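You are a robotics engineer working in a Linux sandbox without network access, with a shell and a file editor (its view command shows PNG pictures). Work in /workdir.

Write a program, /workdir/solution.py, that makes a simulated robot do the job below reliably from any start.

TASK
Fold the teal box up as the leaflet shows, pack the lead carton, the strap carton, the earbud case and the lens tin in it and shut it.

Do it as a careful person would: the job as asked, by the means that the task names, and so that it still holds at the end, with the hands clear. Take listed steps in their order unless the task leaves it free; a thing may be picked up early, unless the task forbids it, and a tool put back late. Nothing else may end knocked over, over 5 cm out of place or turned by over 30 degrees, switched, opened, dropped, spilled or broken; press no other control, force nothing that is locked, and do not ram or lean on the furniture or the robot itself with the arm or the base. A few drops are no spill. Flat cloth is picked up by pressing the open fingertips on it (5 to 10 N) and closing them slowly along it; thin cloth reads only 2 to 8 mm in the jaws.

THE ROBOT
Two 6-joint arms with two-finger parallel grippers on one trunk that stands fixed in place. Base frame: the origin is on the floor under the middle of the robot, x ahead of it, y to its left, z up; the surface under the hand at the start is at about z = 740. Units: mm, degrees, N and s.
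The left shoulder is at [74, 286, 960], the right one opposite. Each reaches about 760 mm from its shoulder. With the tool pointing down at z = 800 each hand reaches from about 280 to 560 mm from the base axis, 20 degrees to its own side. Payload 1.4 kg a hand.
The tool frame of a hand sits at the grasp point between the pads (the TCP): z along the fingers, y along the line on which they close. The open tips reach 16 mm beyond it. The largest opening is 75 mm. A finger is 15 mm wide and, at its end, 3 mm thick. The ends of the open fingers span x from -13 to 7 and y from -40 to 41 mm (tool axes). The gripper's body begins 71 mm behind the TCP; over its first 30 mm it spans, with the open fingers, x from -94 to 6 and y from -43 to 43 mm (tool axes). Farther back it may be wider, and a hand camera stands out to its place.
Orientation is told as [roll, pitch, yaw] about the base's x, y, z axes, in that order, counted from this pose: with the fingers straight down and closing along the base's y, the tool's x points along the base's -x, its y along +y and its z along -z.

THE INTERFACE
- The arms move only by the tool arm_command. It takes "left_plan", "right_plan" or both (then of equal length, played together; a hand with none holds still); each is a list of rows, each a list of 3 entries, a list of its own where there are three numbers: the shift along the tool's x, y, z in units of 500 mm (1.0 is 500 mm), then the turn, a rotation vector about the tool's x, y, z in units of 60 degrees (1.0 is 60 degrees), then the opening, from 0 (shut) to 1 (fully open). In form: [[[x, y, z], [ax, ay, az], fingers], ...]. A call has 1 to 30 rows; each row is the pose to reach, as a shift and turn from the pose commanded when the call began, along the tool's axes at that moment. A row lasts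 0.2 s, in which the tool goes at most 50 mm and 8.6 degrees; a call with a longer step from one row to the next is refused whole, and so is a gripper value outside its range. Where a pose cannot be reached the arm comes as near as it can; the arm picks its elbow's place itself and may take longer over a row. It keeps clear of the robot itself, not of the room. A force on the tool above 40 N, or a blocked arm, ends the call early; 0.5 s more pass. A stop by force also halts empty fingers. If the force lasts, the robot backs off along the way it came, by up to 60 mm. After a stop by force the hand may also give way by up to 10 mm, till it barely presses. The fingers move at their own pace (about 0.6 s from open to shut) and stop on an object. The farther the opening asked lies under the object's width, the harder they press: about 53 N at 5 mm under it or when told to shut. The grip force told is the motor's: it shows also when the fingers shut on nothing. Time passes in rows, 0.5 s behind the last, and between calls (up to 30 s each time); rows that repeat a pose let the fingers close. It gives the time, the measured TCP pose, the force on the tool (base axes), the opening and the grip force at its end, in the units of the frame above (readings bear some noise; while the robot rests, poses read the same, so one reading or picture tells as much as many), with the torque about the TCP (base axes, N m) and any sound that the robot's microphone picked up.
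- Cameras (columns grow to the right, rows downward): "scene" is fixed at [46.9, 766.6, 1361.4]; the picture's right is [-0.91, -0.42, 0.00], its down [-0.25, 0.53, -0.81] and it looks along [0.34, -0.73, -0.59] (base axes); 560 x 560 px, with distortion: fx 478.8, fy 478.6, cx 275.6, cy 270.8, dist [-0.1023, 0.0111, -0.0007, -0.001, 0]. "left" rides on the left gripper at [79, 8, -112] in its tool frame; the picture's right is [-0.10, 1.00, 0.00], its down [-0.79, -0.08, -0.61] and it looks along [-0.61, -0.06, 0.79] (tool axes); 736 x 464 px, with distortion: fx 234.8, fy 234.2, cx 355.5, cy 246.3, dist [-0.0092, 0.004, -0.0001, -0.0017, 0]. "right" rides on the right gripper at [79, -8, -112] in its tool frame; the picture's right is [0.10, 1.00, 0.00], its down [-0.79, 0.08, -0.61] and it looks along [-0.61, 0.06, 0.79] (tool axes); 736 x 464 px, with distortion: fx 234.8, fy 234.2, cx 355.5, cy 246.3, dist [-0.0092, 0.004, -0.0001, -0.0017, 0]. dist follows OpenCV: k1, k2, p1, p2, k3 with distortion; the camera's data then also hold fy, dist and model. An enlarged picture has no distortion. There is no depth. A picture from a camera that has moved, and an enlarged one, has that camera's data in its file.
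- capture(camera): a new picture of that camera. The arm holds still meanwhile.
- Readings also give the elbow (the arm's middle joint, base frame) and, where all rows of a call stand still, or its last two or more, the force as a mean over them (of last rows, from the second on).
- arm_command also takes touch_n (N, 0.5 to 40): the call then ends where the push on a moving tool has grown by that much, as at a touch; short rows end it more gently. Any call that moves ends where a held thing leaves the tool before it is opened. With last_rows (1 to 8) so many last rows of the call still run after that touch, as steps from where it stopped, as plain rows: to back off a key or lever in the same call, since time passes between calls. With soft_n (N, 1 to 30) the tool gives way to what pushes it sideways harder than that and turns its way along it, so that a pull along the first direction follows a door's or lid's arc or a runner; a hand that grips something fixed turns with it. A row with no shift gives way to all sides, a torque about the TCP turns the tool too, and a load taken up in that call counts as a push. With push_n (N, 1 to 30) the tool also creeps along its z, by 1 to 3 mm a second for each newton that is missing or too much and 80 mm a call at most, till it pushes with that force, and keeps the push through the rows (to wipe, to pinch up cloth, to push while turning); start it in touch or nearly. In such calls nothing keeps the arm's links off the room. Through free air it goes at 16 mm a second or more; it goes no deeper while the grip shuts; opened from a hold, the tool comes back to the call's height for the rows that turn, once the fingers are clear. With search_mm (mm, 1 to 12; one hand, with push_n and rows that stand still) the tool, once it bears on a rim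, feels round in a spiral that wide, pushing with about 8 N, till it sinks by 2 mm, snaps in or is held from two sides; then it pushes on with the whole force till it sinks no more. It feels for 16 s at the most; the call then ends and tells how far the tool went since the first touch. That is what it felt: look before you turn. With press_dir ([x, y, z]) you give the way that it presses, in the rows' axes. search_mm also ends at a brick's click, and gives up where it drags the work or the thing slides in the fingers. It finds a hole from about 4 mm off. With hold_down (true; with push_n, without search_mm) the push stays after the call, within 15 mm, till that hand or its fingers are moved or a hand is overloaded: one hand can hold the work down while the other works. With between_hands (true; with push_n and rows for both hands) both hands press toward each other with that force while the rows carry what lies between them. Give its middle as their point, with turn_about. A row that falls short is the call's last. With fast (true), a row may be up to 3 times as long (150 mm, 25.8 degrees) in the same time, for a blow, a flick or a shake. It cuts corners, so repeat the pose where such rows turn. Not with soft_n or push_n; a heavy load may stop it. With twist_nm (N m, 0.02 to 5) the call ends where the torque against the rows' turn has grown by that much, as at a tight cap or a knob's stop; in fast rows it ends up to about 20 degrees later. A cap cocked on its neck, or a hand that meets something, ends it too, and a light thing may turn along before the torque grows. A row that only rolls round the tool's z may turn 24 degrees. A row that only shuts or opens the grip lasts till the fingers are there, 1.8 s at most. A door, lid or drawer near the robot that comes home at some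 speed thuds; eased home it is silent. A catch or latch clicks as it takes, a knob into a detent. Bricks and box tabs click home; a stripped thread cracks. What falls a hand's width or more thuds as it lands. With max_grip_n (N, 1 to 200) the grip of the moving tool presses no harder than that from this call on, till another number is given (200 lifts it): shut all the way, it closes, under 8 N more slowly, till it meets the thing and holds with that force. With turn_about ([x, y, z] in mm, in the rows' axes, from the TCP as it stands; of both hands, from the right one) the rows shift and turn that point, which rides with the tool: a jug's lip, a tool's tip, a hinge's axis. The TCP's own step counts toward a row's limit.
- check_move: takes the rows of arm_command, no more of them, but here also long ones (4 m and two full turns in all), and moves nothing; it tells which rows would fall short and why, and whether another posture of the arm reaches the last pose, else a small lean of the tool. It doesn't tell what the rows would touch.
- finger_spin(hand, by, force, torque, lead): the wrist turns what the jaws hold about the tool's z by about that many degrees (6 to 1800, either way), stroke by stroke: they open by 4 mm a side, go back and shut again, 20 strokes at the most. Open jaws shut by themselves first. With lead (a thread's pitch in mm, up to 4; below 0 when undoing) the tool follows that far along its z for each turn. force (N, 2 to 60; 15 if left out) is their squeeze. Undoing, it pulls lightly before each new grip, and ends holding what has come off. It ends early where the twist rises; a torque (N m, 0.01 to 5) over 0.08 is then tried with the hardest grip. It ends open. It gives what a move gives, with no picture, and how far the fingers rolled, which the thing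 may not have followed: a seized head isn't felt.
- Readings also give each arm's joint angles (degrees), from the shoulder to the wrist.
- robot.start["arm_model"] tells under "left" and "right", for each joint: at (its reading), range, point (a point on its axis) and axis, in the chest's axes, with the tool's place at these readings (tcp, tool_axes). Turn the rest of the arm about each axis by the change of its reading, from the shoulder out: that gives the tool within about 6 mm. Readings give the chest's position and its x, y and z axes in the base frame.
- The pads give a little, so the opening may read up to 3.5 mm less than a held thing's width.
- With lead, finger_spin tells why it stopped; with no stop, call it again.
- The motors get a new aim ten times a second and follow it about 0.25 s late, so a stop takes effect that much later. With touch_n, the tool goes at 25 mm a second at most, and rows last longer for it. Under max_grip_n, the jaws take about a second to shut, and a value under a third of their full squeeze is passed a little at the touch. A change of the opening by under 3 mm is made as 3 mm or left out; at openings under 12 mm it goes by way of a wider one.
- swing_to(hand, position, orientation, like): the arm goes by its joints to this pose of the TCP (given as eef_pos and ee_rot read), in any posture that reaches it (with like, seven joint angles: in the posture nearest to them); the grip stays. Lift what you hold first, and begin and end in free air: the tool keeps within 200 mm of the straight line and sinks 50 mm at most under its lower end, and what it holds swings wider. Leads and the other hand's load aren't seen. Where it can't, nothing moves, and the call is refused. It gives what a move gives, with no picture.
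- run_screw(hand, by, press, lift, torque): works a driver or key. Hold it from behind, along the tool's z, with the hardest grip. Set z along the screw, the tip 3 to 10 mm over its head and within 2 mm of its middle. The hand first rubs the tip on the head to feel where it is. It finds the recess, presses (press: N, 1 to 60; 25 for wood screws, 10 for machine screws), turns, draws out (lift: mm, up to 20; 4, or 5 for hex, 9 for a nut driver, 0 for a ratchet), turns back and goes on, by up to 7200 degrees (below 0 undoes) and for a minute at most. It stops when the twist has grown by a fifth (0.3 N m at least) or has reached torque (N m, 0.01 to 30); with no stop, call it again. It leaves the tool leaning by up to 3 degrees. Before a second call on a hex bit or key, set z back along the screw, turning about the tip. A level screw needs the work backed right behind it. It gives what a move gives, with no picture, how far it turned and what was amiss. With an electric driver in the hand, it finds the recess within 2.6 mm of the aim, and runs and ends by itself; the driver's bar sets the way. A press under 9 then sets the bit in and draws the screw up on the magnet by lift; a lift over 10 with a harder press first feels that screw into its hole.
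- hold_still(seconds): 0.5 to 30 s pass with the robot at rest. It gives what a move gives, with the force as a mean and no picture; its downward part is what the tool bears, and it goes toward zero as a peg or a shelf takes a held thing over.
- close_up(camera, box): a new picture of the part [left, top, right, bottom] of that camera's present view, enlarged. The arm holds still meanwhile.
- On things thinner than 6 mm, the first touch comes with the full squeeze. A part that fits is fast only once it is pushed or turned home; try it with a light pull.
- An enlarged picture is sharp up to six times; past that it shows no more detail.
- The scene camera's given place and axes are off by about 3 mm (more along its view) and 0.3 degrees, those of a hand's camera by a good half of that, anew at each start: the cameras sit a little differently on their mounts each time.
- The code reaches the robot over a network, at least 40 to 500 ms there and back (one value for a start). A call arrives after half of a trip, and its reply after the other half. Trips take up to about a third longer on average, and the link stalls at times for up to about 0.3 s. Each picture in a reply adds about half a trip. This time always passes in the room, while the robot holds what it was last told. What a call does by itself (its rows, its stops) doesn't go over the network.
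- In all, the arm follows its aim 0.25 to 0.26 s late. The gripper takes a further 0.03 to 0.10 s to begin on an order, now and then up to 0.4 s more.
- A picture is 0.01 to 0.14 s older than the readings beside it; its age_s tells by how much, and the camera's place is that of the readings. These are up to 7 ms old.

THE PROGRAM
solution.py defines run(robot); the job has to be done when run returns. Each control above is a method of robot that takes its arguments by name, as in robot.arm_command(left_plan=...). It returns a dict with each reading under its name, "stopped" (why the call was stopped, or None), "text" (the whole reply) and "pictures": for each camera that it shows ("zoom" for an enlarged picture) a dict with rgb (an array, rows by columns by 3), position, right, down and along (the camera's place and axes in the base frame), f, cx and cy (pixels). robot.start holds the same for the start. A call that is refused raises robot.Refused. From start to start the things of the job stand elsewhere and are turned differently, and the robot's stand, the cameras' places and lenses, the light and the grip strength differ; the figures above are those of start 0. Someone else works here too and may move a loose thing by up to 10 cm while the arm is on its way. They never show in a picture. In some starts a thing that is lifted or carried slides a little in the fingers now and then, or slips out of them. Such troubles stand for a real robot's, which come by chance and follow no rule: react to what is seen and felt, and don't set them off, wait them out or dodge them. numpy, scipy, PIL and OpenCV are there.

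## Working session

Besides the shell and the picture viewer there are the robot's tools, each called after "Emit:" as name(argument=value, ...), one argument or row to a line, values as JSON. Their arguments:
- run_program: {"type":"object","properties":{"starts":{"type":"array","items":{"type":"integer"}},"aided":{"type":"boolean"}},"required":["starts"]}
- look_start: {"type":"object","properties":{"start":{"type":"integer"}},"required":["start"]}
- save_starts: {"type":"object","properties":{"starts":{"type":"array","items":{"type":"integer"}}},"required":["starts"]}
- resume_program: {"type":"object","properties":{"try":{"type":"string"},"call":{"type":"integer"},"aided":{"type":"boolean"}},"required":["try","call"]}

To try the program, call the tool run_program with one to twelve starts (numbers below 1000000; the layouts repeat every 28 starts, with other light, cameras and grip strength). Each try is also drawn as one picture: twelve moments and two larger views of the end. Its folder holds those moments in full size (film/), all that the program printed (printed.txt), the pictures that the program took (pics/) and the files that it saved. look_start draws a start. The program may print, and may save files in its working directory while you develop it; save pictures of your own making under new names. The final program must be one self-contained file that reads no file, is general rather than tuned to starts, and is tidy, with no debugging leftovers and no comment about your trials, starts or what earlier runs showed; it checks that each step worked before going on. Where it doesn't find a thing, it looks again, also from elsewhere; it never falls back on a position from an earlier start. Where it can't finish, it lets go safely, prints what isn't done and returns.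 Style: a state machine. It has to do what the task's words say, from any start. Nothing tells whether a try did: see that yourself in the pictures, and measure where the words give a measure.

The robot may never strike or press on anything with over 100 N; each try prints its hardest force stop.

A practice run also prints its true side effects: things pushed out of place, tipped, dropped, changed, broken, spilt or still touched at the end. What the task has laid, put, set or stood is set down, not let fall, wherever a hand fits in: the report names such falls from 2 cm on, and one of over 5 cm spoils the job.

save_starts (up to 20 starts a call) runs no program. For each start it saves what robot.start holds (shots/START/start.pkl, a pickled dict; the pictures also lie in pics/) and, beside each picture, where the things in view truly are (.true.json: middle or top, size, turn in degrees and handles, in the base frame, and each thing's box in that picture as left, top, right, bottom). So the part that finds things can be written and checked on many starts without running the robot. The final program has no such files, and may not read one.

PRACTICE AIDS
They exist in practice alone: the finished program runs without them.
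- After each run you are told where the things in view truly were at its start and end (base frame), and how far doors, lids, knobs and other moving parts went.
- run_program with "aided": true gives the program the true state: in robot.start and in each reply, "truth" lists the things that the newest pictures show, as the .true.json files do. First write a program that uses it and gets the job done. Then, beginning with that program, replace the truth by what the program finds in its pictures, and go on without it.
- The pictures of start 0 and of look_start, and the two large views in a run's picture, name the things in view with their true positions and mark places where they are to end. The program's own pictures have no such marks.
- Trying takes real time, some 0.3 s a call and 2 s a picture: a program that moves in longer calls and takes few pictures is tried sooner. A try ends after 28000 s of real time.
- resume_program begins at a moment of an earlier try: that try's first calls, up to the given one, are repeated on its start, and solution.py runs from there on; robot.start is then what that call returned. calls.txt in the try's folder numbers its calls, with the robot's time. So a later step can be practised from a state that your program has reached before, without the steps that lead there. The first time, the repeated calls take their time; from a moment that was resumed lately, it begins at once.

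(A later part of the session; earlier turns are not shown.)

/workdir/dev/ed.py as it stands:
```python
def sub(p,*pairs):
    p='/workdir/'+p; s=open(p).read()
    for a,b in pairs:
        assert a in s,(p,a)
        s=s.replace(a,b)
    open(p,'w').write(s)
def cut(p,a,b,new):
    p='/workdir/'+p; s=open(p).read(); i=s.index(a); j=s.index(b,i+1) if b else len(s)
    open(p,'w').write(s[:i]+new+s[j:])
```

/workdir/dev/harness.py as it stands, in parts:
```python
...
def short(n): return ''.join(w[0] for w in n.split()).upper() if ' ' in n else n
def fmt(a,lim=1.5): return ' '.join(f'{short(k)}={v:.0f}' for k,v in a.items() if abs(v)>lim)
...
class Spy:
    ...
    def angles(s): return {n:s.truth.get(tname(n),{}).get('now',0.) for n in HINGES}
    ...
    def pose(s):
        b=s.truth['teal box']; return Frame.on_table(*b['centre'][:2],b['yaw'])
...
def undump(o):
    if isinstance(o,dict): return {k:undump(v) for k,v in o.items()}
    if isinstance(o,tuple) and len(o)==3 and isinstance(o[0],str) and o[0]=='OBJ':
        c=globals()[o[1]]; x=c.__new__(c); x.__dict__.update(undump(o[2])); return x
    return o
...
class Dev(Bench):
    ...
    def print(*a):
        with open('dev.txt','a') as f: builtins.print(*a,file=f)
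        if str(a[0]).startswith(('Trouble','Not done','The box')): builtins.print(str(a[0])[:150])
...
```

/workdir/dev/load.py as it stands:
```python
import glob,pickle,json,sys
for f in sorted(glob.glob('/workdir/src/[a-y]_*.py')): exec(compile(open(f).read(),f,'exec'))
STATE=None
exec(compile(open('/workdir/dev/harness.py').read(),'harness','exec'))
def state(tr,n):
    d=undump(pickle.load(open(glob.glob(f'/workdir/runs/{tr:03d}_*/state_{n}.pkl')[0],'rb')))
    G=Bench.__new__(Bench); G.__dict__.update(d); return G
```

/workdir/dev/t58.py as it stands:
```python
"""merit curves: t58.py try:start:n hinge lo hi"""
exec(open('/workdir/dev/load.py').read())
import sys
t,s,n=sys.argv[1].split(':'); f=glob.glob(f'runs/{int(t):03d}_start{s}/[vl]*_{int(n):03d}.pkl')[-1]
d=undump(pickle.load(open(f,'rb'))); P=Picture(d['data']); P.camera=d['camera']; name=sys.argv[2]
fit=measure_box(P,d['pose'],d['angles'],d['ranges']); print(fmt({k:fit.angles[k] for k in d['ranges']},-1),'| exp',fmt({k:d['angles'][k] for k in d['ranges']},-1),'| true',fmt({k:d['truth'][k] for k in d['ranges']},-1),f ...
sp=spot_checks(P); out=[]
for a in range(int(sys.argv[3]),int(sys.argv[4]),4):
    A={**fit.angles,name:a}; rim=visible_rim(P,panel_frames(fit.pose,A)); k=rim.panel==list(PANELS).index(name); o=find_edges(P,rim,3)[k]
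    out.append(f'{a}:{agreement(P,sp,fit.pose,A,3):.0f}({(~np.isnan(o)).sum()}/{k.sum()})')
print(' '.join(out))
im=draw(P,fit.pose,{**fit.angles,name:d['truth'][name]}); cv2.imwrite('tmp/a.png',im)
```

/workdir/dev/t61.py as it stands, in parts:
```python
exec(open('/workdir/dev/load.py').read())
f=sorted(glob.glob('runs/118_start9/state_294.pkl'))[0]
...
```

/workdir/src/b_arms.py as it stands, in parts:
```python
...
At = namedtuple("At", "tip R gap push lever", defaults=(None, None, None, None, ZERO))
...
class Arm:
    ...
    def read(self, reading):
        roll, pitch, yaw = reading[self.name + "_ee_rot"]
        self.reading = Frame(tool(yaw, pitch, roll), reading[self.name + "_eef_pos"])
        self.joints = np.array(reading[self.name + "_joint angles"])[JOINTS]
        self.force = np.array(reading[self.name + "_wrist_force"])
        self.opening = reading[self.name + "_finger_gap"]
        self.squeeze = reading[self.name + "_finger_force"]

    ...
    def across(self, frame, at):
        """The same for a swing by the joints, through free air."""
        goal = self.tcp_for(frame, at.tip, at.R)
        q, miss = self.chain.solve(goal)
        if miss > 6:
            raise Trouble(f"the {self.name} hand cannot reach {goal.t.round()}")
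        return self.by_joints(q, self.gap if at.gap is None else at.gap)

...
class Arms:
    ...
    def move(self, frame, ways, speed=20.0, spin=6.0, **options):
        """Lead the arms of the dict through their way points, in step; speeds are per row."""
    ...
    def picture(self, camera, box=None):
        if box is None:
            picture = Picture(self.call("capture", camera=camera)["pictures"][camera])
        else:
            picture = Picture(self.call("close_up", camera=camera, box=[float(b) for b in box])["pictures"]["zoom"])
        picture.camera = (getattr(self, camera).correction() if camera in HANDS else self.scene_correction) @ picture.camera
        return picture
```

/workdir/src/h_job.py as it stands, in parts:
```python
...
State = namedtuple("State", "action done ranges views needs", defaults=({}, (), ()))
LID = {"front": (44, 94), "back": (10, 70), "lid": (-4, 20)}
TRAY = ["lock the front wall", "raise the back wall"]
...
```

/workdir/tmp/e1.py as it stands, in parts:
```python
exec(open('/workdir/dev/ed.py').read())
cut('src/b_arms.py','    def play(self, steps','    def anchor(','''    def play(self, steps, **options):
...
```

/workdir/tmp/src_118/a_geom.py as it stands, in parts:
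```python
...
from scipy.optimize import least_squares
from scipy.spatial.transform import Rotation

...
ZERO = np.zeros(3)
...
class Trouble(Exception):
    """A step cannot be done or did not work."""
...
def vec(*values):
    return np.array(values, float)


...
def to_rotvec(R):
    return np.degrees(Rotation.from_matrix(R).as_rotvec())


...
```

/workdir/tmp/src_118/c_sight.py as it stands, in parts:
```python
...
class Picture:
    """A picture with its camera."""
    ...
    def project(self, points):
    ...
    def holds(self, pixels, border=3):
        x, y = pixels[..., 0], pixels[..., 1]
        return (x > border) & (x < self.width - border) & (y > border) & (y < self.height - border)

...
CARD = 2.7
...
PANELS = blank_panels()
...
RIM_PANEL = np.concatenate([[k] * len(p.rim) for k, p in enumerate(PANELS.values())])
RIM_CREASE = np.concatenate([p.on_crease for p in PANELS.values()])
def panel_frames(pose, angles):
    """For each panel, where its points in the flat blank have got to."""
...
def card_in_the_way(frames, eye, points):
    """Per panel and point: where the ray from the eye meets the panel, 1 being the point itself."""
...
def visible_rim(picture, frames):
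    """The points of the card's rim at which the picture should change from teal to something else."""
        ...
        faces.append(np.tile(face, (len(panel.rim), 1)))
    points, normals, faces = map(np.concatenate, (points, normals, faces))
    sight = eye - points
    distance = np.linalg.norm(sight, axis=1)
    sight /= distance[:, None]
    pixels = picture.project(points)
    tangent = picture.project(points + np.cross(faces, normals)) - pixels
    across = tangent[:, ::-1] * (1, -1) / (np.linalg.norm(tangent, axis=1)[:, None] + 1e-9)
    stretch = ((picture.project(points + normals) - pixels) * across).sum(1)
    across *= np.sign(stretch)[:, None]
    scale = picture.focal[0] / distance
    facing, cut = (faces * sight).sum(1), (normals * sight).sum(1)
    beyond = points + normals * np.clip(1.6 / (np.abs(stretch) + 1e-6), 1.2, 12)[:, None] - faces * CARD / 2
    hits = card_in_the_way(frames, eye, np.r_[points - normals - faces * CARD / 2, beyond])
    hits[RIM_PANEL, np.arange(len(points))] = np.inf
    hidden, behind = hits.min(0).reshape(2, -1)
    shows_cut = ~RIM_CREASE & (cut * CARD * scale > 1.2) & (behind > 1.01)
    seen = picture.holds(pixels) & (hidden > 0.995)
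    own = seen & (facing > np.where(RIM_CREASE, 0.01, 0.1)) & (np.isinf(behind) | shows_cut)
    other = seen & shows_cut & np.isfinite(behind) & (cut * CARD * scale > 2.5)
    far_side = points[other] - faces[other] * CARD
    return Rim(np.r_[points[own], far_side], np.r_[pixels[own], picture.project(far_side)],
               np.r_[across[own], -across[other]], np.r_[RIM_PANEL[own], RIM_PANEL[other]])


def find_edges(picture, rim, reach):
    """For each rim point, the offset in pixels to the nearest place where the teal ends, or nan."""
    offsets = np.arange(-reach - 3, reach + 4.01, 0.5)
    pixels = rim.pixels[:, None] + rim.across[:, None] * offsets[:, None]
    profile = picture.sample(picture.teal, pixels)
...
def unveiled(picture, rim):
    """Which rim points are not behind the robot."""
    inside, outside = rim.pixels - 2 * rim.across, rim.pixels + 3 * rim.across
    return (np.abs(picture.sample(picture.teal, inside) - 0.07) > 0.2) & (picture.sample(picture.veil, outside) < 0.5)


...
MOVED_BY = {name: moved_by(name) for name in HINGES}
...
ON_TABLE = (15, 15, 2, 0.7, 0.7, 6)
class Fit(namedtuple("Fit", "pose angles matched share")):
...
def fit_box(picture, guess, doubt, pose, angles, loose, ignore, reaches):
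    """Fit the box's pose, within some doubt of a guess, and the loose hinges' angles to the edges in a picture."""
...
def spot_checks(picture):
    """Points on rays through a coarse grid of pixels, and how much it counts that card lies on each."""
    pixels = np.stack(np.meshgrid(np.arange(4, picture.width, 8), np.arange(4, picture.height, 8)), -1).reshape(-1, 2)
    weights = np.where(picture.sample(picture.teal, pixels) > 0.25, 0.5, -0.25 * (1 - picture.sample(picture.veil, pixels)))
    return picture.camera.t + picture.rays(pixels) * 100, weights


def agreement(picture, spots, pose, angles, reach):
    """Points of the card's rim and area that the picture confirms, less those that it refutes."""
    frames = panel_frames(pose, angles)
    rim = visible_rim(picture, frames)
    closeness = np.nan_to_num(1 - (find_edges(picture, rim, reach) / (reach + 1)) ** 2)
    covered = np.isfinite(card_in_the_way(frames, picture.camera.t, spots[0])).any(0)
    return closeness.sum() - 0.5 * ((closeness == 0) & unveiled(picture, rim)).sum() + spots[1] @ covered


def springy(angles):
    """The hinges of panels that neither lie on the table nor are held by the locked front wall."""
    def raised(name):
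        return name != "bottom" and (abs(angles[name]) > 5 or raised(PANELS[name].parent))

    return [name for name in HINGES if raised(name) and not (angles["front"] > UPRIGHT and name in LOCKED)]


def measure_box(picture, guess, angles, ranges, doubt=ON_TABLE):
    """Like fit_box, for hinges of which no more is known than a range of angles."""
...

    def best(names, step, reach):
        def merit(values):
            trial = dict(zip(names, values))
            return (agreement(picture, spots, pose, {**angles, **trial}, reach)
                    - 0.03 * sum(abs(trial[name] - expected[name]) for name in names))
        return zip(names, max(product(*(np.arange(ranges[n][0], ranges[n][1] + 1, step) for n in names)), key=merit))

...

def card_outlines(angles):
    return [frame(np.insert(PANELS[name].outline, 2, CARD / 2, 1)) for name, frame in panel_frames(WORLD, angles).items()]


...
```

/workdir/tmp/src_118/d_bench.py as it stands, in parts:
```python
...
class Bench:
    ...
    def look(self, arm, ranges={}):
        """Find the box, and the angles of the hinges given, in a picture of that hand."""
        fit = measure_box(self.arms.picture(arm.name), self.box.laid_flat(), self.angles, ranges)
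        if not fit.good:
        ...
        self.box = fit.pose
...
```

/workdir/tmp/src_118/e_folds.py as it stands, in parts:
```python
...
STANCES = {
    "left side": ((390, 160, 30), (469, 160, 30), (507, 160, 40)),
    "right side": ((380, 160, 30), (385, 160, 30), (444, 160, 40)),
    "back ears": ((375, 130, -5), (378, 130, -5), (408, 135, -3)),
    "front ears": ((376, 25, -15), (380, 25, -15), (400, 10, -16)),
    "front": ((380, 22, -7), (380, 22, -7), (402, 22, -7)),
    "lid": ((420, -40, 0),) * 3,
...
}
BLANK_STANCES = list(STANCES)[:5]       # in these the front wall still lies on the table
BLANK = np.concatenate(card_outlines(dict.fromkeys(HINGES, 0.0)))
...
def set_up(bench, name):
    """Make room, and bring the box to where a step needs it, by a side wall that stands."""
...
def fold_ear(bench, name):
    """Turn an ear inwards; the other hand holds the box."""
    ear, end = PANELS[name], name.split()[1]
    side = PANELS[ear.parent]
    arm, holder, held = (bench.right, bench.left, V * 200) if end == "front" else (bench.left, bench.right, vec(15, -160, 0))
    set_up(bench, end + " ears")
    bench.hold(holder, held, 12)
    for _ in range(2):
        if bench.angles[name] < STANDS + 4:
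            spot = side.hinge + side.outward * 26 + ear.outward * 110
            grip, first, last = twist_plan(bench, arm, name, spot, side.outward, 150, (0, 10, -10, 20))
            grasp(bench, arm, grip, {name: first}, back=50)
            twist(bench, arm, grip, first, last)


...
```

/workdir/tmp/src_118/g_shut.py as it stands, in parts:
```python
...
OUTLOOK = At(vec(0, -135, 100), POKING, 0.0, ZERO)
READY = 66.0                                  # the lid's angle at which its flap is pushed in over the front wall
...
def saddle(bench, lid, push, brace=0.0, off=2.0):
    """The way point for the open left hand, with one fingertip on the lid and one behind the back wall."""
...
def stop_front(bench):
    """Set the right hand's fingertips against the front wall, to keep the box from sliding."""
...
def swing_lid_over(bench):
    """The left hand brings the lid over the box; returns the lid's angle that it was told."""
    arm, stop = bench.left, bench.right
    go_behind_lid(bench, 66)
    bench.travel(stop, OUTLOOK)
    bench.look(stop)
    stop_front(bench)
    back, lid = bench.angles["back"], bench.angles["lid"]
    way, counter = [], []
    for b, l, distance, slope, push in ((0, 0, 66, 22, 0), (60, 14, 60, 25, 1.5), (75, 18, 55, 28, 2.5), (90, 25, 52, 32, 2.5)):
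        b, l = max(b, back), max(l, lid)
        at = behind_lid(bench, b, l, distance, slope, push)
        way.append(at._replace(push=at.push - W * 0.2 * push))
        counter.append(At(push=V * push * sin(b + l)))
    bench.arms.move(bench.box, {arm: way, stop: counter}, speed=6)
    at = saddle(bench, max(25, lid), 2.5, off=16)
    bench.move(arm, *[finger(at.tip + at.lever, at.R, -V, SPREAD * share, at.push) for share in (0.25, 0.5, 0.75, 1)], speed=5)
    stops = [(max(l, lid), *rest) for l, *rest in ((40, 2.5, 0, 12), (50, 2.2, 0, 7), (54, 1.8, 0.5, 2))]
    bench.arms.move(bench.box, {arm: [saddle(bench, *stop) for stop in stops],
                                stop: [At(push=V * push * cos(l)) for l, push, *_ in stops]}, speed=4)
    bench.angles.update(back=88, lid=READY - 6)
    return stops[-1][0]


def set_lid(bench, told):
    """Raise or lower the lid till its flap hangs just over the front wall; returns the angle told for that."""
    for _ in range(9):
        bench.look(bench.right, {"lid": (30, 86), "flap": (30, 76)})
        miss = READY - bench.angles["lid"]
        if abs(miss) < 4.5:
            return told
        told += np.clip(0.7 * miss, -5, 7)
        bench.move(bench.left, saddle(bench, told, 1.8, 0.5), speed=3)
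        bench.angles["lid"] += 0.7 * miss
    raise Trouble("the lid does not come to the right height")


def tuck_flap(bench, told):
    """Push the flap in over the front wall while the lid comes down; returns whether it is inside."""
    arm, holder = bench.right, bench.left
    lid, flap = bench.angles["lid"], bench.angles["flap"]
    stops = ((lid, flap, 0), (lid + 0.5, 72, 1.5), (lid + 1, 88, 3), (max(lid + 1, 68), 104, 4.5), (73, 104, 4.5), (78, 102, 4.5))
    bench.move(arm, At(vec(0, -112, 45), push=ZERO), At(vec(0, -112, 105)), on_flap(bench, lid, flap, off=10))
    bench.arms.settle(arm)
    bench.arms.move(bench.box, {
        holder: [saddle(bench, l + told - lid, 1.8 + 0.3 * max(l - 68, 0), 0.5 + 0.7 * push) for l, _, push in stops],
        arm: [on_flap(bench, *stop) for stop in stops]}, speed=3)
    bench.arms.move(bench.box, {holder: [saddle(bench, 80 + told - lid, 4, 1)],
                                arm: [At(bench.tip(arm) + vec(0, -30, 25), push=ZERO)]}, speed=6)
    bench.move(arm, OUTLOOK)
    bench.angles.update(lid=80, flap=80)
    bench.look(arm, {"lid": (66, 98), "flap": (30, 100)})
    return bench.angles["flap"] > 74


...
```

```bash
cd /workdir; cp tmp/ev.pkl tmp/ev_base.pkl; cat > tmp/e2.py <<'EOF'
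exec(open('/workdir/dev/ed.py').read())
cut('src/c_sight.py','    stretch = ((picture.project(points + normals)','    far_side = points[other]','''    facing, cut = (faces * sight).sum(1), (normals * sight).sum(1)
    edge_on = ~RIM_CREASE & (facing <= 0.1) & (cut > 0.5)       # nothing shows there but the brown cut
    outwards = np.where(edge_on[:, None], -faces, normals)
    stretch = ((picture.project(points + outwards) - pixels) * across).sum(1)
    across *= np.sign(stretch)[:, None]
    scale = picture.focal[0] / distance
    step = outwards * np.clip(1.6 / (np.abs(stretch) + 1e-6), 1.2, 12)[:, None]
    beyond = points + step - faces * CARD * np.where(edge_on, 1.0, 0.5)[:, None]
    hits = card_in_the_way(frames, eye, np.r_[points - normals - faces * CARD / 2, beyond, (points - step)[edge_on]])
    hits[RIM_PANEL, np.arange(len(points))] = np.inf
    hidden, behind, backing = np.split(hits.min(0), [len(points), 2 * len(points)])
    shows_cut = ~RIM_CREASE & (cut * CARD * scale > 1.2) & (behind > 1.01)
    seen = picture.holds(pixels) & (hidden > 0.995)
    shows_face = facing > np.where(RIM_CREASE, 0.01, 0.1)
    shows_face[edge_on] = np.isfinite(backing)
    own = seen & shows_face & (np.isinf(behind) | shows_cut)
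    other = seen & shows_cut & np.isfinite(behind) & (cut * CARD * scale > 2.5)
''')
sub('src/e_folds.py',
 ('''    "front ears": ((376, 25, -15), (380, 25, -15), (400, 10, -16)),
''','''    "left front ear": ((376, 25, -15), (380, 25, -15), (400, 10, -16)),
    "right front ear": ((380, 18, -7), (380, 18, -7), (402, -15, -6)),
'''),
 ('BLANK_STANCES = list(STANCES)[:5]','BLANK_STANCES = list(STANCES)[:6]'),
 ('''    set_up(bench, end + " ears")
''','''    leans = (0, 10, -10, 20) if ear.parent == "left side" else (10, 16, 0, 22)     # keeps the finger's back off the wall
    set_up(bench, name if end == "front" else "back ears")
'''),
 ('side.outward * 26 + ear.outward * 110','side.outward * 28 + ear.outward * 113'),
 ('side.outward, 150, (0, 10, -10, 20))','side.outward, 150, leans)'))
EOF
python3 tmp/e2.py; for x in "118:7:432 left+front+ear -20 120" "118:17:809 left+wing 20 110" "118:17:779 left+wing 20 110" "118:16:845 left+wing 40 120" "118:14:365 left+front+ear 60 120"; do set -- $x; OMP_NUM_THREADS=1 python3 dev/t58.py $1 "${2//+/ }" $3 $4; done
```

```text
LFE=88 | exp LFE=88 | true LFE=88 378 1.0
-20:688(1/37) -16:688(2/37) -12:689(3/37) -8:693(4/35) -4:701(9/32) 0:722(13/29) 4:711(0/14) 8:711(0/14) 12:712(1/14) 16:712(1/14) 20:712(1/14) 24:712(1/14) 28:713(1/14) 32:714(1/14) 36:714(1/14) 40:714(1/14) 44:714(1/14) 48:714(1/15) 52:714(1/15) 56:714(1/15) 60:714(1/14) 64:715(2/14) 68:715(2/14) 72:716(3/14) 76:717(4/15) 80:721(7/11) 84:726(10/10) 88:723(10/10) 92:727(9/10) 96:720(8/10) 100:719(7/10) 104:717(5/11) 108:717(4/11) 112:715(3/11) 116:715(2/12)
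front=89 back=37 lid=21 LW=99 | exp front=90 back=46 lid=27 LW=58 | true front=90 back=39 lid=22 LW=89 202 0.58
20:491(0/39) 24:495(0/39) 28:500(0/39) 32:506(0/39) 36:511(0/39) 40:516(0/39) 44:522(0/39) 48:527(0/39) 52:533(1/37) 56:550(3/22) 60:556(15/47) 64:526(0/70) 68:523(0/71) 72:523(0/70) 76:523(0/69) 80:524(0/68) 84:524(0/68) 88:530(3/61) 92:541(8/53) 96:555(18/53) 100:546(9/50) 104:537(0/50) 108:538(0/46)
back=46 lid=27 flap=56 LW=57 RW=90 | exp back=88 lid=60 flap=50 LW=88 RW=93 | true back=47 lid=26 flap=58 LW=89 RW=89 299 0.83
20:470(0/39) 24:473(0/39) 28:476(0/39) 32:480(0/39) 36:483(0/39) 40:486(1/39) 44:489(1/39) 48:496(2/37) 52:506(4/30) 56:547(30/30) 60:501(0/40) 64:484(0/68) 68:484(0/68) 72:486(0/65) 76:488(0/61) 80:489(0/57) 84:492(2/57) 88:503(14/57) 92:524(27/57) 96:509(15/55) 100:510(15/53) 104:507(13/50) 108:552(21/42)
front=89 back=39 lid=7 LW=110 | exp front=90 back=37 lid=9 LW=89 | true front=90 back=42 lid=3 LW=90 276 0.74
40:693(0/39) 44:698(0/39) 48:705(2/39) 52:712(3/39) 56:728(6/25) 60:777(19/19) 64:701(0/70) 68:698(0/75) 72:698(0/73) 76:702(1/68) 80:706(2/63) 84:713(6/56) 88:729(19/56) 92:735(19/56) 96:713(0/56) 100:710(0/54) 104:713(0/53) 108:747(0/53) 112:752(2/48) 116:769(9/31)
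LFE=89 | exp LFE=88 | true LFE=88 334 0.95
60:667(3/18) 64:667(3/19) 68:668(3/19) 72:668(4/20) 76:669(6/21) 80:670(7/23) 84:677(13/16) 88:680(14/15) 92:672(13/15) 96:673(4/10) 100:671(6/15) 104:670(5/15) 108:670(5/16) 112:668(3/16) 116:666(2/16)
```

```bash
cd /workdir; cat > dev/t62.py <<'EOF'
"""zoom on a panel at truth: t62.py try:start:n hinge"""
exec(open('/workdir/dev/load.py').read())
import sys
ims=[]
for spec in sys.argv[2:]:
    t,s,n=spec.split(':'); f=glob.glob(f'runs/{int(t):03d}_start{s}/[vl]*_{int(n):03d}.pkl')[-1]
    d=undump(pickle.load(open(f,'rb'))); P=Picture(d['data']); P.camera=d['camera']; name=sys.argv[1]
    A={**d['angles'],**d['truth']}
    fit=fit_box(P,d['pose'],ON_TABLE,d['pose'],A,[],[],(16,12,8,5,3,2)); fit=fit_box(P,d['pose'],ON_TABLE,fit.pose,A,springy(A),[],(4,3,2))
    print(fit.matched,fit.share,fmt({k:fit.angles[k]-A[k] for k in A}))
    rim=visible_rim(P,panel_frames(fit.pose,fit.angles)); o=find_edges(P,rim,4); k=rim.panel==list(PANELS).index(name)
    c=rim.pixels[k].mean(0).astype(int); Z=3; H=100
    im=cv2.resize(((P.rgb[...,::-1]/255.)**.8*255).astype(np.uint8),None,fx=Z,fy=Z,interpolation=cv2.INTER_CUBIC)
    for p,dd in zip(rim.pixels,o): cv2.circle(im,tuple(np.round((p*Z+(Z-1)/2)*8).astype(int)),10,(0,255,255) if abs(dd)<1.2 else (0,0,255),-1,cv2.LINE_AA,3)
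    im=cv2.copyMakeBorder(im,H*Z,H*Z,H*Z,H*Z,0); ims.append(im[c[1]*Z:(c[1]+2*H)*Z,c[0]*Z:(c[0]+2*H)*Z]); print(o[k].round(1))
cv2.imwrite('tmp/a.png',np.hstack(ims))
EOF
OMP_NUM_THREADS=1 python3 dev/t62.py "left wing" 118:17:779 118:16:845
```

```text
285 0.8558558558558559 back=2 lid=-2 RW=2
[-1.2 -0.1 -1.  -0.1 -1.1 -0.3 -0.8 -0.2 -0.1 -0.2  0.3  0.2  0.2 -0.5  0.4  0.6  0.8  0.8  1.   1.   1.   1.2  1.3  1.4  1.4  1.5  0.4  0.2  0.2 -0.1 -0.
 -0.  -0.  -0.1 -0.1 -0.1 -0.1 -0.3 -0.1 -0.2 -0.2 -0.4 -0.3 -0.4 -0.2 -0.3 -0.1 -0.2 -0.3 -0.2 -0.3 -0.2 -0.3 -0.3 -0.3 -0.2 -0.4]
292 0.8342857142857143 LW=-2 RW=-3
[ nan -2.9 -3.2 -3.3 -1.7 -2.7 -2.1 -1.3 -1.1 -1.4 -0.4  0.9 -0.4  1.2 -0.4  1.4 -0.7  1.2 -0.4  1.1 -0.3  1.2 -0.2  0.6  0.   0.4  0.4  0.3  0.1  0.1  0.2
  0.1  0.1 -0.1 -0.1 -0.  -0.3 -0.2 -0.3 -0.3 -0.3 -0.4 -0.2 -0.2 -0.2 -0.1 -0.1 -0.  -0.2 -0.2 -0.1 -0.2 -0.2 -0.5 -0.4 -0.5]
```

View /workdir/tmp/a.png

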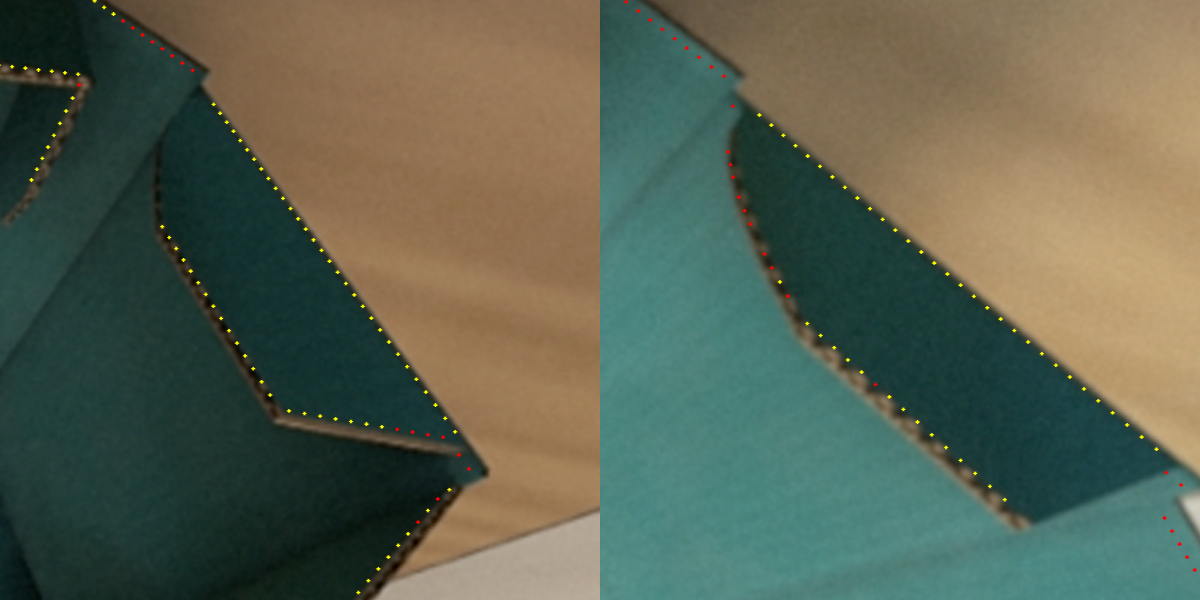

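```bash
cd /workdir; cat > dev/t63.py <<'EOF'
"""trace of measure_box: t63.py try:start:n"""
exec(open('/workdir/dev/load.py').read())
import sys
for spec in sys.argv[1:]:
    t,s,n=spec.split(':'); f=glob.glob(f'runs/{int(t):03d}_start{s}/[vl]*_{int(n):03d}.pkl')[-1]
    d=undump(pickle.load(open(f,'rb'))); P=Picture(d['data']); P.camera=d['camera']; R=d['ranges']
    print(spec,'exp',fmt({k:d['angles'][k] for k in R},-1),'| true',fmt({k:d['truth'][k] for k in R},-1))
    real=globals().setdefault('real0',fit_box)
    def fit_box(*a):
        r=real(*a); print('  fit',[short(x) for x in a[5] if x in R],a[7],fmt({k:r.angles[k] for k in R},-1),r.matched,round(r.share,2),(r.pose.t-d['pose'].t).round(1),to_rotvec(r.pose.R@d['pose'].R.T).round(1)); return r
    fit=measure_box(P,d['pose'],d['angles'],R)
EOF
OMP_NUM_THREADS=1 python3 dev/t63.py 118:17:779 118:16:845 118:17:809
```

```text
118:17:779 exp back=88 lid=60 flap=50 LW=88 RW=93 | true back=47 lid=26 flap=58 LW=89 RW=89
  fit [] (24, 16) back=88 lid=60 flap=50 LW=88 RW=93 40 0.63 [  2.8 -11.2   0.1] [ 0.  -0.1  0.5]
  fit [] (12, 8, 5, 3) back=88 lid=60 flap=50 LW=88 RW=93 62 0.71 [  3.3 -10.9   0.4] [ 0.  -0.6  1. ]
  fit ['back', 'lid'] (6, 4) back=45 lid=30 flap=50 LW=88 RW=93 255 0.79 [  3.7 -11.5  -1.3] [-0.  -0.2  0.9]
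  fit ['lid', 'flap'] (6, 4) back=45 lid=29 flap=55 LW=88 RW=93 247 0.82 [  2.9 -11.   -0. ] [0.4 0.2 0.7]
  fit ['back', 'lid', 'flap', 'LW', 'RW'] (4, 3, 2) back=46 lid=27 flap=56 LW=57 RW=90 299 0.83 [  1.9 -11.3   0. ] [ 0.1 -0.   0.7]
118:16:845 exp front=90 back=37 lid=9 LW=89 | true front=90 back=42 lid=3 LW=90
  fit [] (24, 16) front=90 back=37 lid=9 LW=89 69 0.7 [ 1.1  2.1 -0.4] [0. 0. 0.]
  fit [] (12, 8, 5, 3) front=90 back=37 lid=9 LW=89 124 0.95 [ 2.9  3.9 -3. ] [-0.  -0.1 -0.3]
  fit ['front', 'back', 'lid', 'LW'] (4, 3, 2) front=89 back=39 lid=7 LW=110 276 0.74 [ 2.9  4.7 -2.9] [ 0.4 -0.2  0. ]
118:17:809 exp front=90 back=46 lid=27 LW=58 | true front=90 back=39 lid=22 LW=89
  fit [] (24, 16) front=90 back=46 lid=27 LW=58 108 0.96 [  3.7 -10.2  -0.1] [ 0.  -0.1 -0.9]
  fit [] (12, 8, 5, 3) front=90 back=46 lid=27 LW=58 124 0.91 [  4.9 -10.1  -0.7] [ 0.2 -0.5 -1. ]
  fit ['front', 'back', 'lid', 'LW'] (4, 3, 2) front=89 back=37 lid=21 LW=99 202 0.58 [  4.6 -10.   -0.4] [ 0.4 -0.4 -0.6]
```

```bash
cd /workdir; cat > tmp/e3.py <<'EOF'
exec(open('/workdir/dev/ed.py').read())
cut('src/c_sight.py','    def best(names, step, reach):','def card_outlines','''    def merit(pose, angles, reach):
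        return agreement(picture, spots, pose, angles, reach) - 0.05 * sum(abs(angles[name] - expected[name]) for name in ranges)

    def best(names, step, reach):
        grid = product(*(np.arange(ranges[name][0], ranges[name][1] + 1, step) for name in names))
        return max(({**angles, **dict(zip(names, values))} for values in grid), key=lambda trial: merit(pose, trial, reach))

    for first, second in zip(ranges, list(ranges)[1:]):
        if MOVED_BY[first][list(PANELS).index(second)]:
            angles = fit_box(picture, guess, doubt, pose, best((first, second), 5.0, 6), [first, second], [], (6, 4)).angles
    rough = angles
    for name in ranges:
        angles = best((name,), 2.0, 3)
    fits = [fit_box(picture, guess, doubt, pose, start, loose + list(ranges), [], (5, 4, 3, 2))
            for start in ([angles] if angles == rough else [angles, rough])]
    return max(fits, key=lambda fit: merit(fit.pose, fit.angles, 2))


''')
sub('src/h_job.py',('"lid": (-4, 20)}','"lid": (-6, 34)}'))
sub('dev/ev.py',("    P=Picture(d['data'])","    if d['ranges'].get('lid')==(-4,20): d['ranges']['lid']=(-6,34)\n    P=Picture(d['data'])"))
EOF
python3 tmp/e3.py; export OMP_NUM_THREADS=1 OPENBLAS_NUM_THREADS=1; time python3 dev/ev.py 118 VL "near wing|shut"
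```

```text
L shut flap n=51 1±9 b7 | L shut lid n=52 0±4 b2 | V LW n=20 -0±1 b1 | V back n=20 -0±2 b0 | V front n=20 -1±0 b0 | V lid n=20 1±4 b0 | V shut LW n=20 -1±1 b3 | V shut RW n=5 5±4 b0 | V shut back n=23 1±5 b1 | V shut flap n=20 -0±25 b8 | V shut lid n=23 -1±4 b1
118:1:752L lid=67/52; 118:1:752L flap=30/59; 118:1:807V flap=60/85; 118:14:882L NG 52 0.43; 118:14:916V flap=58/85; 118:16:1134V flap=60/85; 118:16:1134V LW=110/89; 118:17:765L NG 36 0.47; 118:17:779V LW=57/89; 118:17:881L NG 39 0.41; 118:17:909L flap=70/57; 118:17:961L NG 35 0.46; 118:17:989L flap=72/56; 118:17:1004V NG 75 0.21; 118:17:1025L NG 31 0.62; 118:17:1080L NG 30 0.42; 118:17:1108L NG 27 0.54; 118:2:589V LW=59/89; 118:2:820V flap=60/85; 118:23:589V NG 89 0.29; 118:23:593V NG 79 0.22; 118:25:1043L flap=65/40; 118:25:1054L flap=54/40; 118:25:1082V flap=58/85; 118:3:820L flap=70/57; 118:3:858V flap=58/85; 118:5:858V flap=60/85; 118:8:943V flap=56/85; 118:9:876L lid=68/54; 118:9:876L flap=30/59; 118:9:890V LW=54/89; 118:9:904L NG 39 0.72; 118:9:919V back=69/45?; 118:9:919V lid=4/29?
106 pictures 34 bad; cpu 5.98 17.0
real	5m23.406s
user	10m36.650s
sys	0m0.642s
```

```bash
cd /workdir; cat > tmp/e4.py <<'EOF'
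exec(open('/workdir/dev/ed.py').read())
sub('src/c_sight.py',('''    return closeness.sum() - 0.5 * ((closeness == 0) & unveiled(picture, rim)).sum() + spots[1] @ covered
''','''    crowd = (np.exp(-cdist(rim.pixels, rim.pixels, "sqeuclidean") / 12) * (rim.across @ rim.across.T > 0.5)).sum(1)
    return 1.4 * (closeness - 0.5 * ((closeness == 0) & unveiled(picture, rim))) @ (1 / np.maximum(crowd, 1)) + spots[1] @ covered
'''))
sub('src/a_geom.py',('from scipy.spatial.transform','from scipy.spatial.distance import cdist\nfrom scipy.spatial.transform'))
sub('dev/t63.py',("R=d['ranges']\n","R=d['ranges']\n    if R.get('lid')==(-4,20): R['lid']=(-6,34)\n"),("to_rotvec(r.pose.R@d['pose'].R.T).round(1))","to_rotvec(r.pose.R@d['pose'].R.T).round(1),round(agreement(P,spot_checks(P),r.pose,r.angles,2)))"),("        r=real(*a); print","        r=real(*a)\n        if len(a[7])>3 and a[7][0]==5: print"),("r.angles,2))); return r","r.angles,2)))\n        return r"))
EOF
python3 tmp/e4.py; OMP_NUM_THREADS=1 python3 dev/t63.py 118:17:779 118:2:589 118:9:890 118:1:807 118:1:752 118:9:876 118:25:1043 118:3:820; python3 dev/fits.py 118:1:752 118:9:876 118:25:1043 118:3:820
```

```text
118:17:779 exp back=88 lid=60 flap=50 LW=88 RW=93 | true back=47 lid=26 flap=58 LW=89 RW=89
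  fit ['back', 'lid', 'flap', 'LW', 'RW'] (5, 4, 3, 2) back=46 lid=27 flap=56 LW=57 RW=90 293 0.82 [  2.  -11.3  -0.1] [ 0.1 -0.   0.7] 423
  fit ['back', 'lid', 'flap', 'LW', 'RW'] (5, 4, 3, 2) back=47 lid=26 flap=57 LW=89 RW=95 273 0.76 [  1.4 -11.3   0.3] [0.2 0.2 0.6] 437
118:2:589 exp front=90 back=43 lid=11 LW=89 | true front=90 back=43 lid=8 LW=89
  fit ['front', 'back', 'lid', 'LW'] (5, 4, 3, 2) front=88 back=44 lid=7 LW=88 299 0.85 [ 0.8  0.5 -1.4] [ 0.5 -0.2 -1.7] 740
  fit ['front', 'back', 'lid', 'LW'] (5, 4, 3, 2) front=88 back=44 lid=7 LW=88 300 0.85 [ 0.8  0.4 -1.3] [ 0.4 -0.2 -1.7] 739
118:9:890 exp back=88 lid=64 flap=50 LW=89 RW=88 | true back=48 lid=30 flap=59 LW=89 RW=88
  fit ['back', 'lid', 'flap', 'LW', 'RW'] (5, 4, 3, 2) back=45 lid=33 flap=58 LW=89 RW=92 296 0.81 [  6.3 -12.4  -1.9] [ 0.4  0.3 -0. ] 469
  fit ['back', 'lid', 'flap', 'LW', 'RW'] (5, 4, 3, 2) back=43 lid=36 flap=53 LW=89 RW=89 282 0.73 [  6.8 -12.5  -2.6] [0.1 0.2 0.3] 448
118:1:807 exp back=88 lid=93 flap=84 LW=90 RW=97 | true back=88 lid=95 flap=85 LW=89 RW=88
  fit ['back', 'lid', 'flap', 'LW', 'RW'] (5, 4, 3, 2) back=84 lid=96 flap=86 LW=90 RW=96 331 0.89 [ 0.7 -1.6 -2.3] [ 0.  -0.2 -0.3] 304
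  fit ['back', 'lid', 'flap', 'LW', 'RW'] (5, 4, 3, 2) back=84 lid=96 flap=60 LW=90 RW=98 327 0.88 [ 0.6 -1.5 -2.2] [ 0.1 -0.3 -0.2] 305
118:1:752 exp lid=60 flap=52 | true lid=52 flap=59
  fit ['lid', 'flap'] (5, 4, 3, 2) lid=69 flap=30 43 0.57 [-0.6 -0.5  0.3] [-0.1 -0.4 -0.6] 258
  fit ['lid', 'flap'] (5, 4, 3, 2) lid=67 flap=30 40 0.53 [-0.4 -0.3  0.2] [-0.  -0.3 -0.4] 258
118:9:876 exp lid=64 flap=50 | true lid=54 flap=59
  fit ['lid', 'flap'] (5, 4, 3, 2) lid=68 flap=30 50 0.52 [-0.3 -0.4  0.6] [-0.1 -0.8 -0.9] 249
  fit ['lid', 'flap'] (5, 4, 3, 2) lid=67 flap=30 49 0.64 [-0.1 -0.4  0.5] [-0.1 -0.7 -0.7] 251
118:25:1043 exp lid=80 flap=80 | true lid=85 flap=40
  fit ['lid', 'flap'] (5, 4, 3, 2) lid=87 flap=39 107 0.96 [5.5 5.8 0.5] [0.1 0.1 0.6] 264
  fit ['lid', 'flap'] (5, 4, 3, 2) lid=88 flap=65 104 0.94 [5.1 5.8 0.4] [ 0.  -0.   0.5] 264
118:3:820 exp lid=60 flap=51 | true lid=54 flap=57
  fit ['lid', 'flap'] (5, 4, 3, 2) lid=53 flap=70 85 0.7 [0.4 1.7 0.8] [ 0.  -0.2  0.2] 437
  fit ['lid', 'flap'] (5, 4, 3, 2) lid=54 flap=70 95 0.72 [0.1 1.1 1. ] [-0.  -0.1  0.2] 441
```

View /workdir/tmp/a.png

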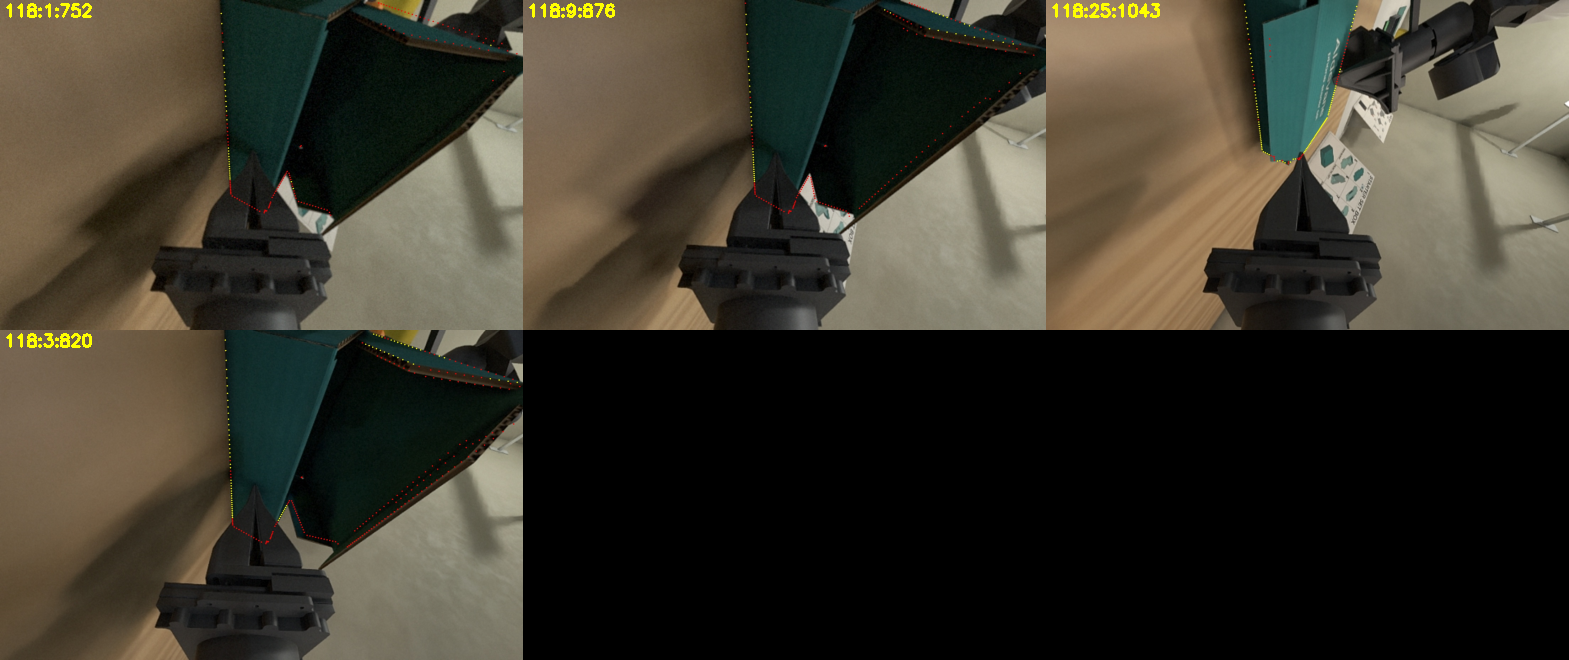

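```bash
cd /workdir; cat > tmp/e5.py <<'EOF'
exec(open('/workdir/dev/ed.py').read())
cut('src/g_shut.py','    for _ in range(9):','    raise Trouble("the lid does not come','''    for _ in range(7):
        bench.move(bench.right, At(vec(0, -114, 45), push=ZERO), OUTLOOK)
        bench.look(bench.right, {"lid": (36, 86), "flap": (42, 74)})
        miss = READY - bench.angles["lid"]
        if abs(miss) < 4.5:
            return told
        told += np.clip(0.7 * miss, -5, 7)
        stop_front(bench)
        bench.move(bench.left, saddle(bench, told, 1.8, 0.5), speed=3)
        bench.angles["lid"] += 0.7 * miss
''')
sub('src/g_shut.py',('(54, 1.8, 0.5, 2))','(58, 1.8, 0.5, 2))'),('bench.angles.update(back=88, lid=READY - 6)','bench.angles.update(back=88, lid=READY - 3)'),
('bench.move(arm, At(vec(0, -112, 45), push=ZERO), At(vec(0, -112, 105)), on_flap','bench.move(arm, At(vec(0, -112, 105)), on_flap'))
EOF
python3 tmp/e5.py; grep "== shut" runs/118_start{17,1,9,25}/dev.txt; cat dev/full.py; ls dev/*.py | tr '\n' ' '
```

```text
runs/118_start17/dev.txt:== shut the lid [752] t=1902
runs/118_start17/dev.txt:== shut the lid [843] t=2164
runs/118_start17/dev.txt:== shut the lid [896] t=2324
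runs/118_start17/dev.txt:== shut the lid [924] t=2423
runs/118_start17/dev.txt:== shut the lid [976] t=2576
runs/118_start17/dev.txt:== shut the lid [1012] t=2736
runs/118_start17/dev.txt:== shut the lid [1040] t=2828
runs/118_start17/dev.txt:== shut the lid [1095] t=2978
runs/118_start1/dev.txt:== shut the lid [738] t=1871
runs/118_start1/dev.txt:== shut the lid [767] t=1984
runs/118_start9/dev.txt:== shut the lid [860] t=2070
runs/118_start9/dev.txt:== shut the lid [891] t=2177
runs/118_start9/dev.txt:== shut the lid [923] t=2306
runs/118_start25/dev.txt:== shut the lid [1018] t=2521
def run(robot): full(robot)
dev/bench_looks.py dev/cal1.py dev/cal2.py dev/cal3.py dev/dry.py dev/e1.py dev/e10.py dev/e11.py dev/e12.py dev/e13.py dev/e14.py dev/e15.py dev/e16.py dev/e17.py dev/e18.py dev/e19.py dev/e2.py dev/e20.py dev/e21.py dev/e22.py dev/e23.py dev/e24.py dev/e25.py dev/e26.py dev/e27.py dev/e28.py dev/e29.py dev/e3.py dev/e30.py dev/e31.py dev/e32.py dev/e33.py dev/e34.py dev/e35.py dev/e36.py dev/e37.py dev/e38.py dev/e39.py dev/e4.py dev/e40.py dev/e41.py dev/e42.py dev/e43.py dev/e44.py dev/e45.py dev/e46.py dev/e47.py dev/e48.py dev/e49.py dev/e5.py dev/e50.py dev/e51.py dev/e52.py dev/e53.py dev/e54.py dev/e55.py dev/e56.py dev/e57.py dev/e58.py dev/e6.py dev/e7.py dev/e8.py dev/e9.py dev/ed.py dev/ev.py dev/fit0.py dev/fits.py dev/full.py dev/harness.py dev/lib0.py dev/lib1.py dev/lid0.py dev/load.py dev/mk.py dev/model0.py dev/o.py dev/out.py dev/p1.py dev/p2.py dev/p3.py dev/p4.py dev/part.py dev/pics.py dev/rect.py dev/sheet.py dev/sum.py dev/t1.py dev/t10.py dev/t11.py dev/t12.py dev/t13.py dev/t14.py dev/t15.py dev/t16.py dev/t17.py dev/t18.py dev/t19.py dev/t2.py dev/t20.py dev/t21.py dev/t22.py dev/t23.py dev/t24.py dev/t25.py dev/t3.py dev/t30.py dev/t31.py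 dev/t32.py dev/t33.py dev/t34.py dev/t35.py dev/t36.py dev/t37.py dev/t38.py dev/t39.py dev/t4.py dev/t40.py dev/t41.py dev/t42.py dev/t43.py dev/t44.py dev/t45.py dev/t46.py dev/t47.py dev/t48.py dev/t49.py dev/t5.py dev/t50.py dev/t51.py dev/t52.py dev/t53.py dev/t54.py dev/t57.py dev/t58.py dev/t6.py dev/t60.py dev/t61.py dev/t62.py dev/t63.py dev/t7.py dev/t8.py dev/t9.py dev/top.py dev/tops.py dev/v.py 
```

```bash
cd /workdir; cat dev/l.sh; for s in 5 8; do echo "--- $s"; sed -n '/== fold the near side/,/== fold the far side/p' runs/118_start$s/dev.txt | cut -c1-170 | grep -v "seen " | head -40; done
```

```text
# l.sh try start from to
awk -v a=$3 -v b=$4 '$1>=a && $1<=b' runs/$1_start$2/log.txt | sed 's/, /,/g; s/ e=\[[^]]*\]//; s/(the readings.*//' | cut -c1-170
--- 5
== fold the near side wall [34] t=85
     sight 100.0 99.6 -1.0 0.8 -2.0
     sight 97.8 99.5 -0.5 0.0 1.5
     picked 34.8 26.0
     sight 99.7 100.0 1.2 -0.5 -0.5
     sight 96.2 100.0 1.8 0.8 2.0
     picked 37.8 28.3
     sight 81.5 100.0 6.5 -4.8 19.0
     sight 82.2 100.0 0.0 -0.2 16.0
     picked 44.4 27.4
[103] S 0.97 [451 188] 1 err [-4.  3.] 1  | off 
     squeeze 36 0 13.8 11.1 [-2.4 -1.1 23.7]
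Trouble in 'fold the near side wall': a move ended early: stopped in row 18 (left hand): the force on the tool passed its limit at 40 N (the readings are from after the s
[126] S 0.99 [455 188] 2 err [-4.  4.] 1 LS=13 LFE=2 LBE=3 | off 
[129] V 378 0.98 LS=13/15 LFE=2/-0 LBE=-3/0 | off 
== fold the near side wall [130] t=361
     side 135 15 0
     taken 11.0 2.1 59.2 [-4.3  0.9  2.7]
[147] l 209 0.79 LS=90 LFE=-30 LBE=-10 | true LS=89 LFE=-32 LBE=-32
[151] S 0.94 [427 157] 31 err [-4.  3.] 1 LS=89 LFE=-31 LBE=-34 | off 
[154] V 321 0.92 LS=88/89 LFE=-29/-32 LBE=-30/-32 | off 
== fold the far side wall [155] t=476
--- 8
== fold the near side wall [34] t=70
     sight 98.5 100.0 -2.0 -2.5 2.0
     sight 99.1 100.0 -0.2 0.0 -0.5
     picked 37.4 27.7
     sight 99.9 99.5 -2.8 4.2 2.0
     sight 99.0 99.9 -2.8 -1.2 -0.5
     picked 34.9 25.3
     rake lead carton 0 [60.  0. 20.] [-114.5  -36.     0. ]
     sight 99.1 100.0 3.2 3.2 0.0
     sight 98.1 100.0 -1.0 -1.0 0.0
     sight 100.0 100.0 0.0 -2.0 0.0
     sight 100.0 100.0 -2.0 0.0 0.0
     picked 44.9 26.2
     squeeze 28 0 14.2 9.8 [-3.  -0.8 24.9]
     rolled -3.4 0.2 [-0.3 -0.6 24. ]
[122] l 210 0.96 LS=11 | true LS=10
     side 135 15 24
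     taken 6.6 0.0 45.7 [-1.9 -0.9 -0.7]
Trouble in 'fold the near side wall': the left hand has not got the card between its pads.
[139] S 0.98 [495 218] -1 err [1. 3.] -3 LS=7 LFE=3 LBE=3 | off 
[142] V 382 0.98 LS=8/9 LFE=2/0 LBE=-3/1 | off 
== fold the near side wall [143] t=326
     squeeze 28 0 11.2 6.2 [-2.2 -1.5 24.2]
Trouble in 'fold the near side wall': a move ended early: stopped in row 15 (left hand): the force on the tool passed its limit at 40 N (the readings are from after the s
[166] S 0.98 [495 218] -1 err [1. 3.] -3 LS=15 LFE=2 LBE=3 | off 
[169] V 378 0.98 LS=16/17 LFE=2/0 LBE=-2/1 | off 
== fold the near side wall [170] t=418
     side 135 15 24
Trouble in 'fold the near side wall': a move ended early: stopped in row 7 (left hand): the force on the tool passed its limit at 40 N (the readings are from after the st
[187] S 0.98 [497 218] -1 err [1. 3.] -3 LS=15 LFE=2 LBE=3 | off 
[190] V 378 0.98 LS=16/17 LFE=2/0 LBE=-2/1 | off 
== fold the near side wall [191] t=492
     side 135 15 24
     taken 11.4 1.9 59.2 [-4.8  0.5  8.4]
[208] l 197 0.81 LS=90 LFE=-14 LBE=-19 | true LS=90 LFE=-17 LBE=-18
[212] S 0.95 [473 154] 31 err [0. 3.] -3 LS=91 LFE=-20 LBE=-19 | off 
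[215] V 375 0.93 LS=88/90 LFE=-17/-17 LBE=-18/-18 | off 
== fold the far side wall [216] t=593
```

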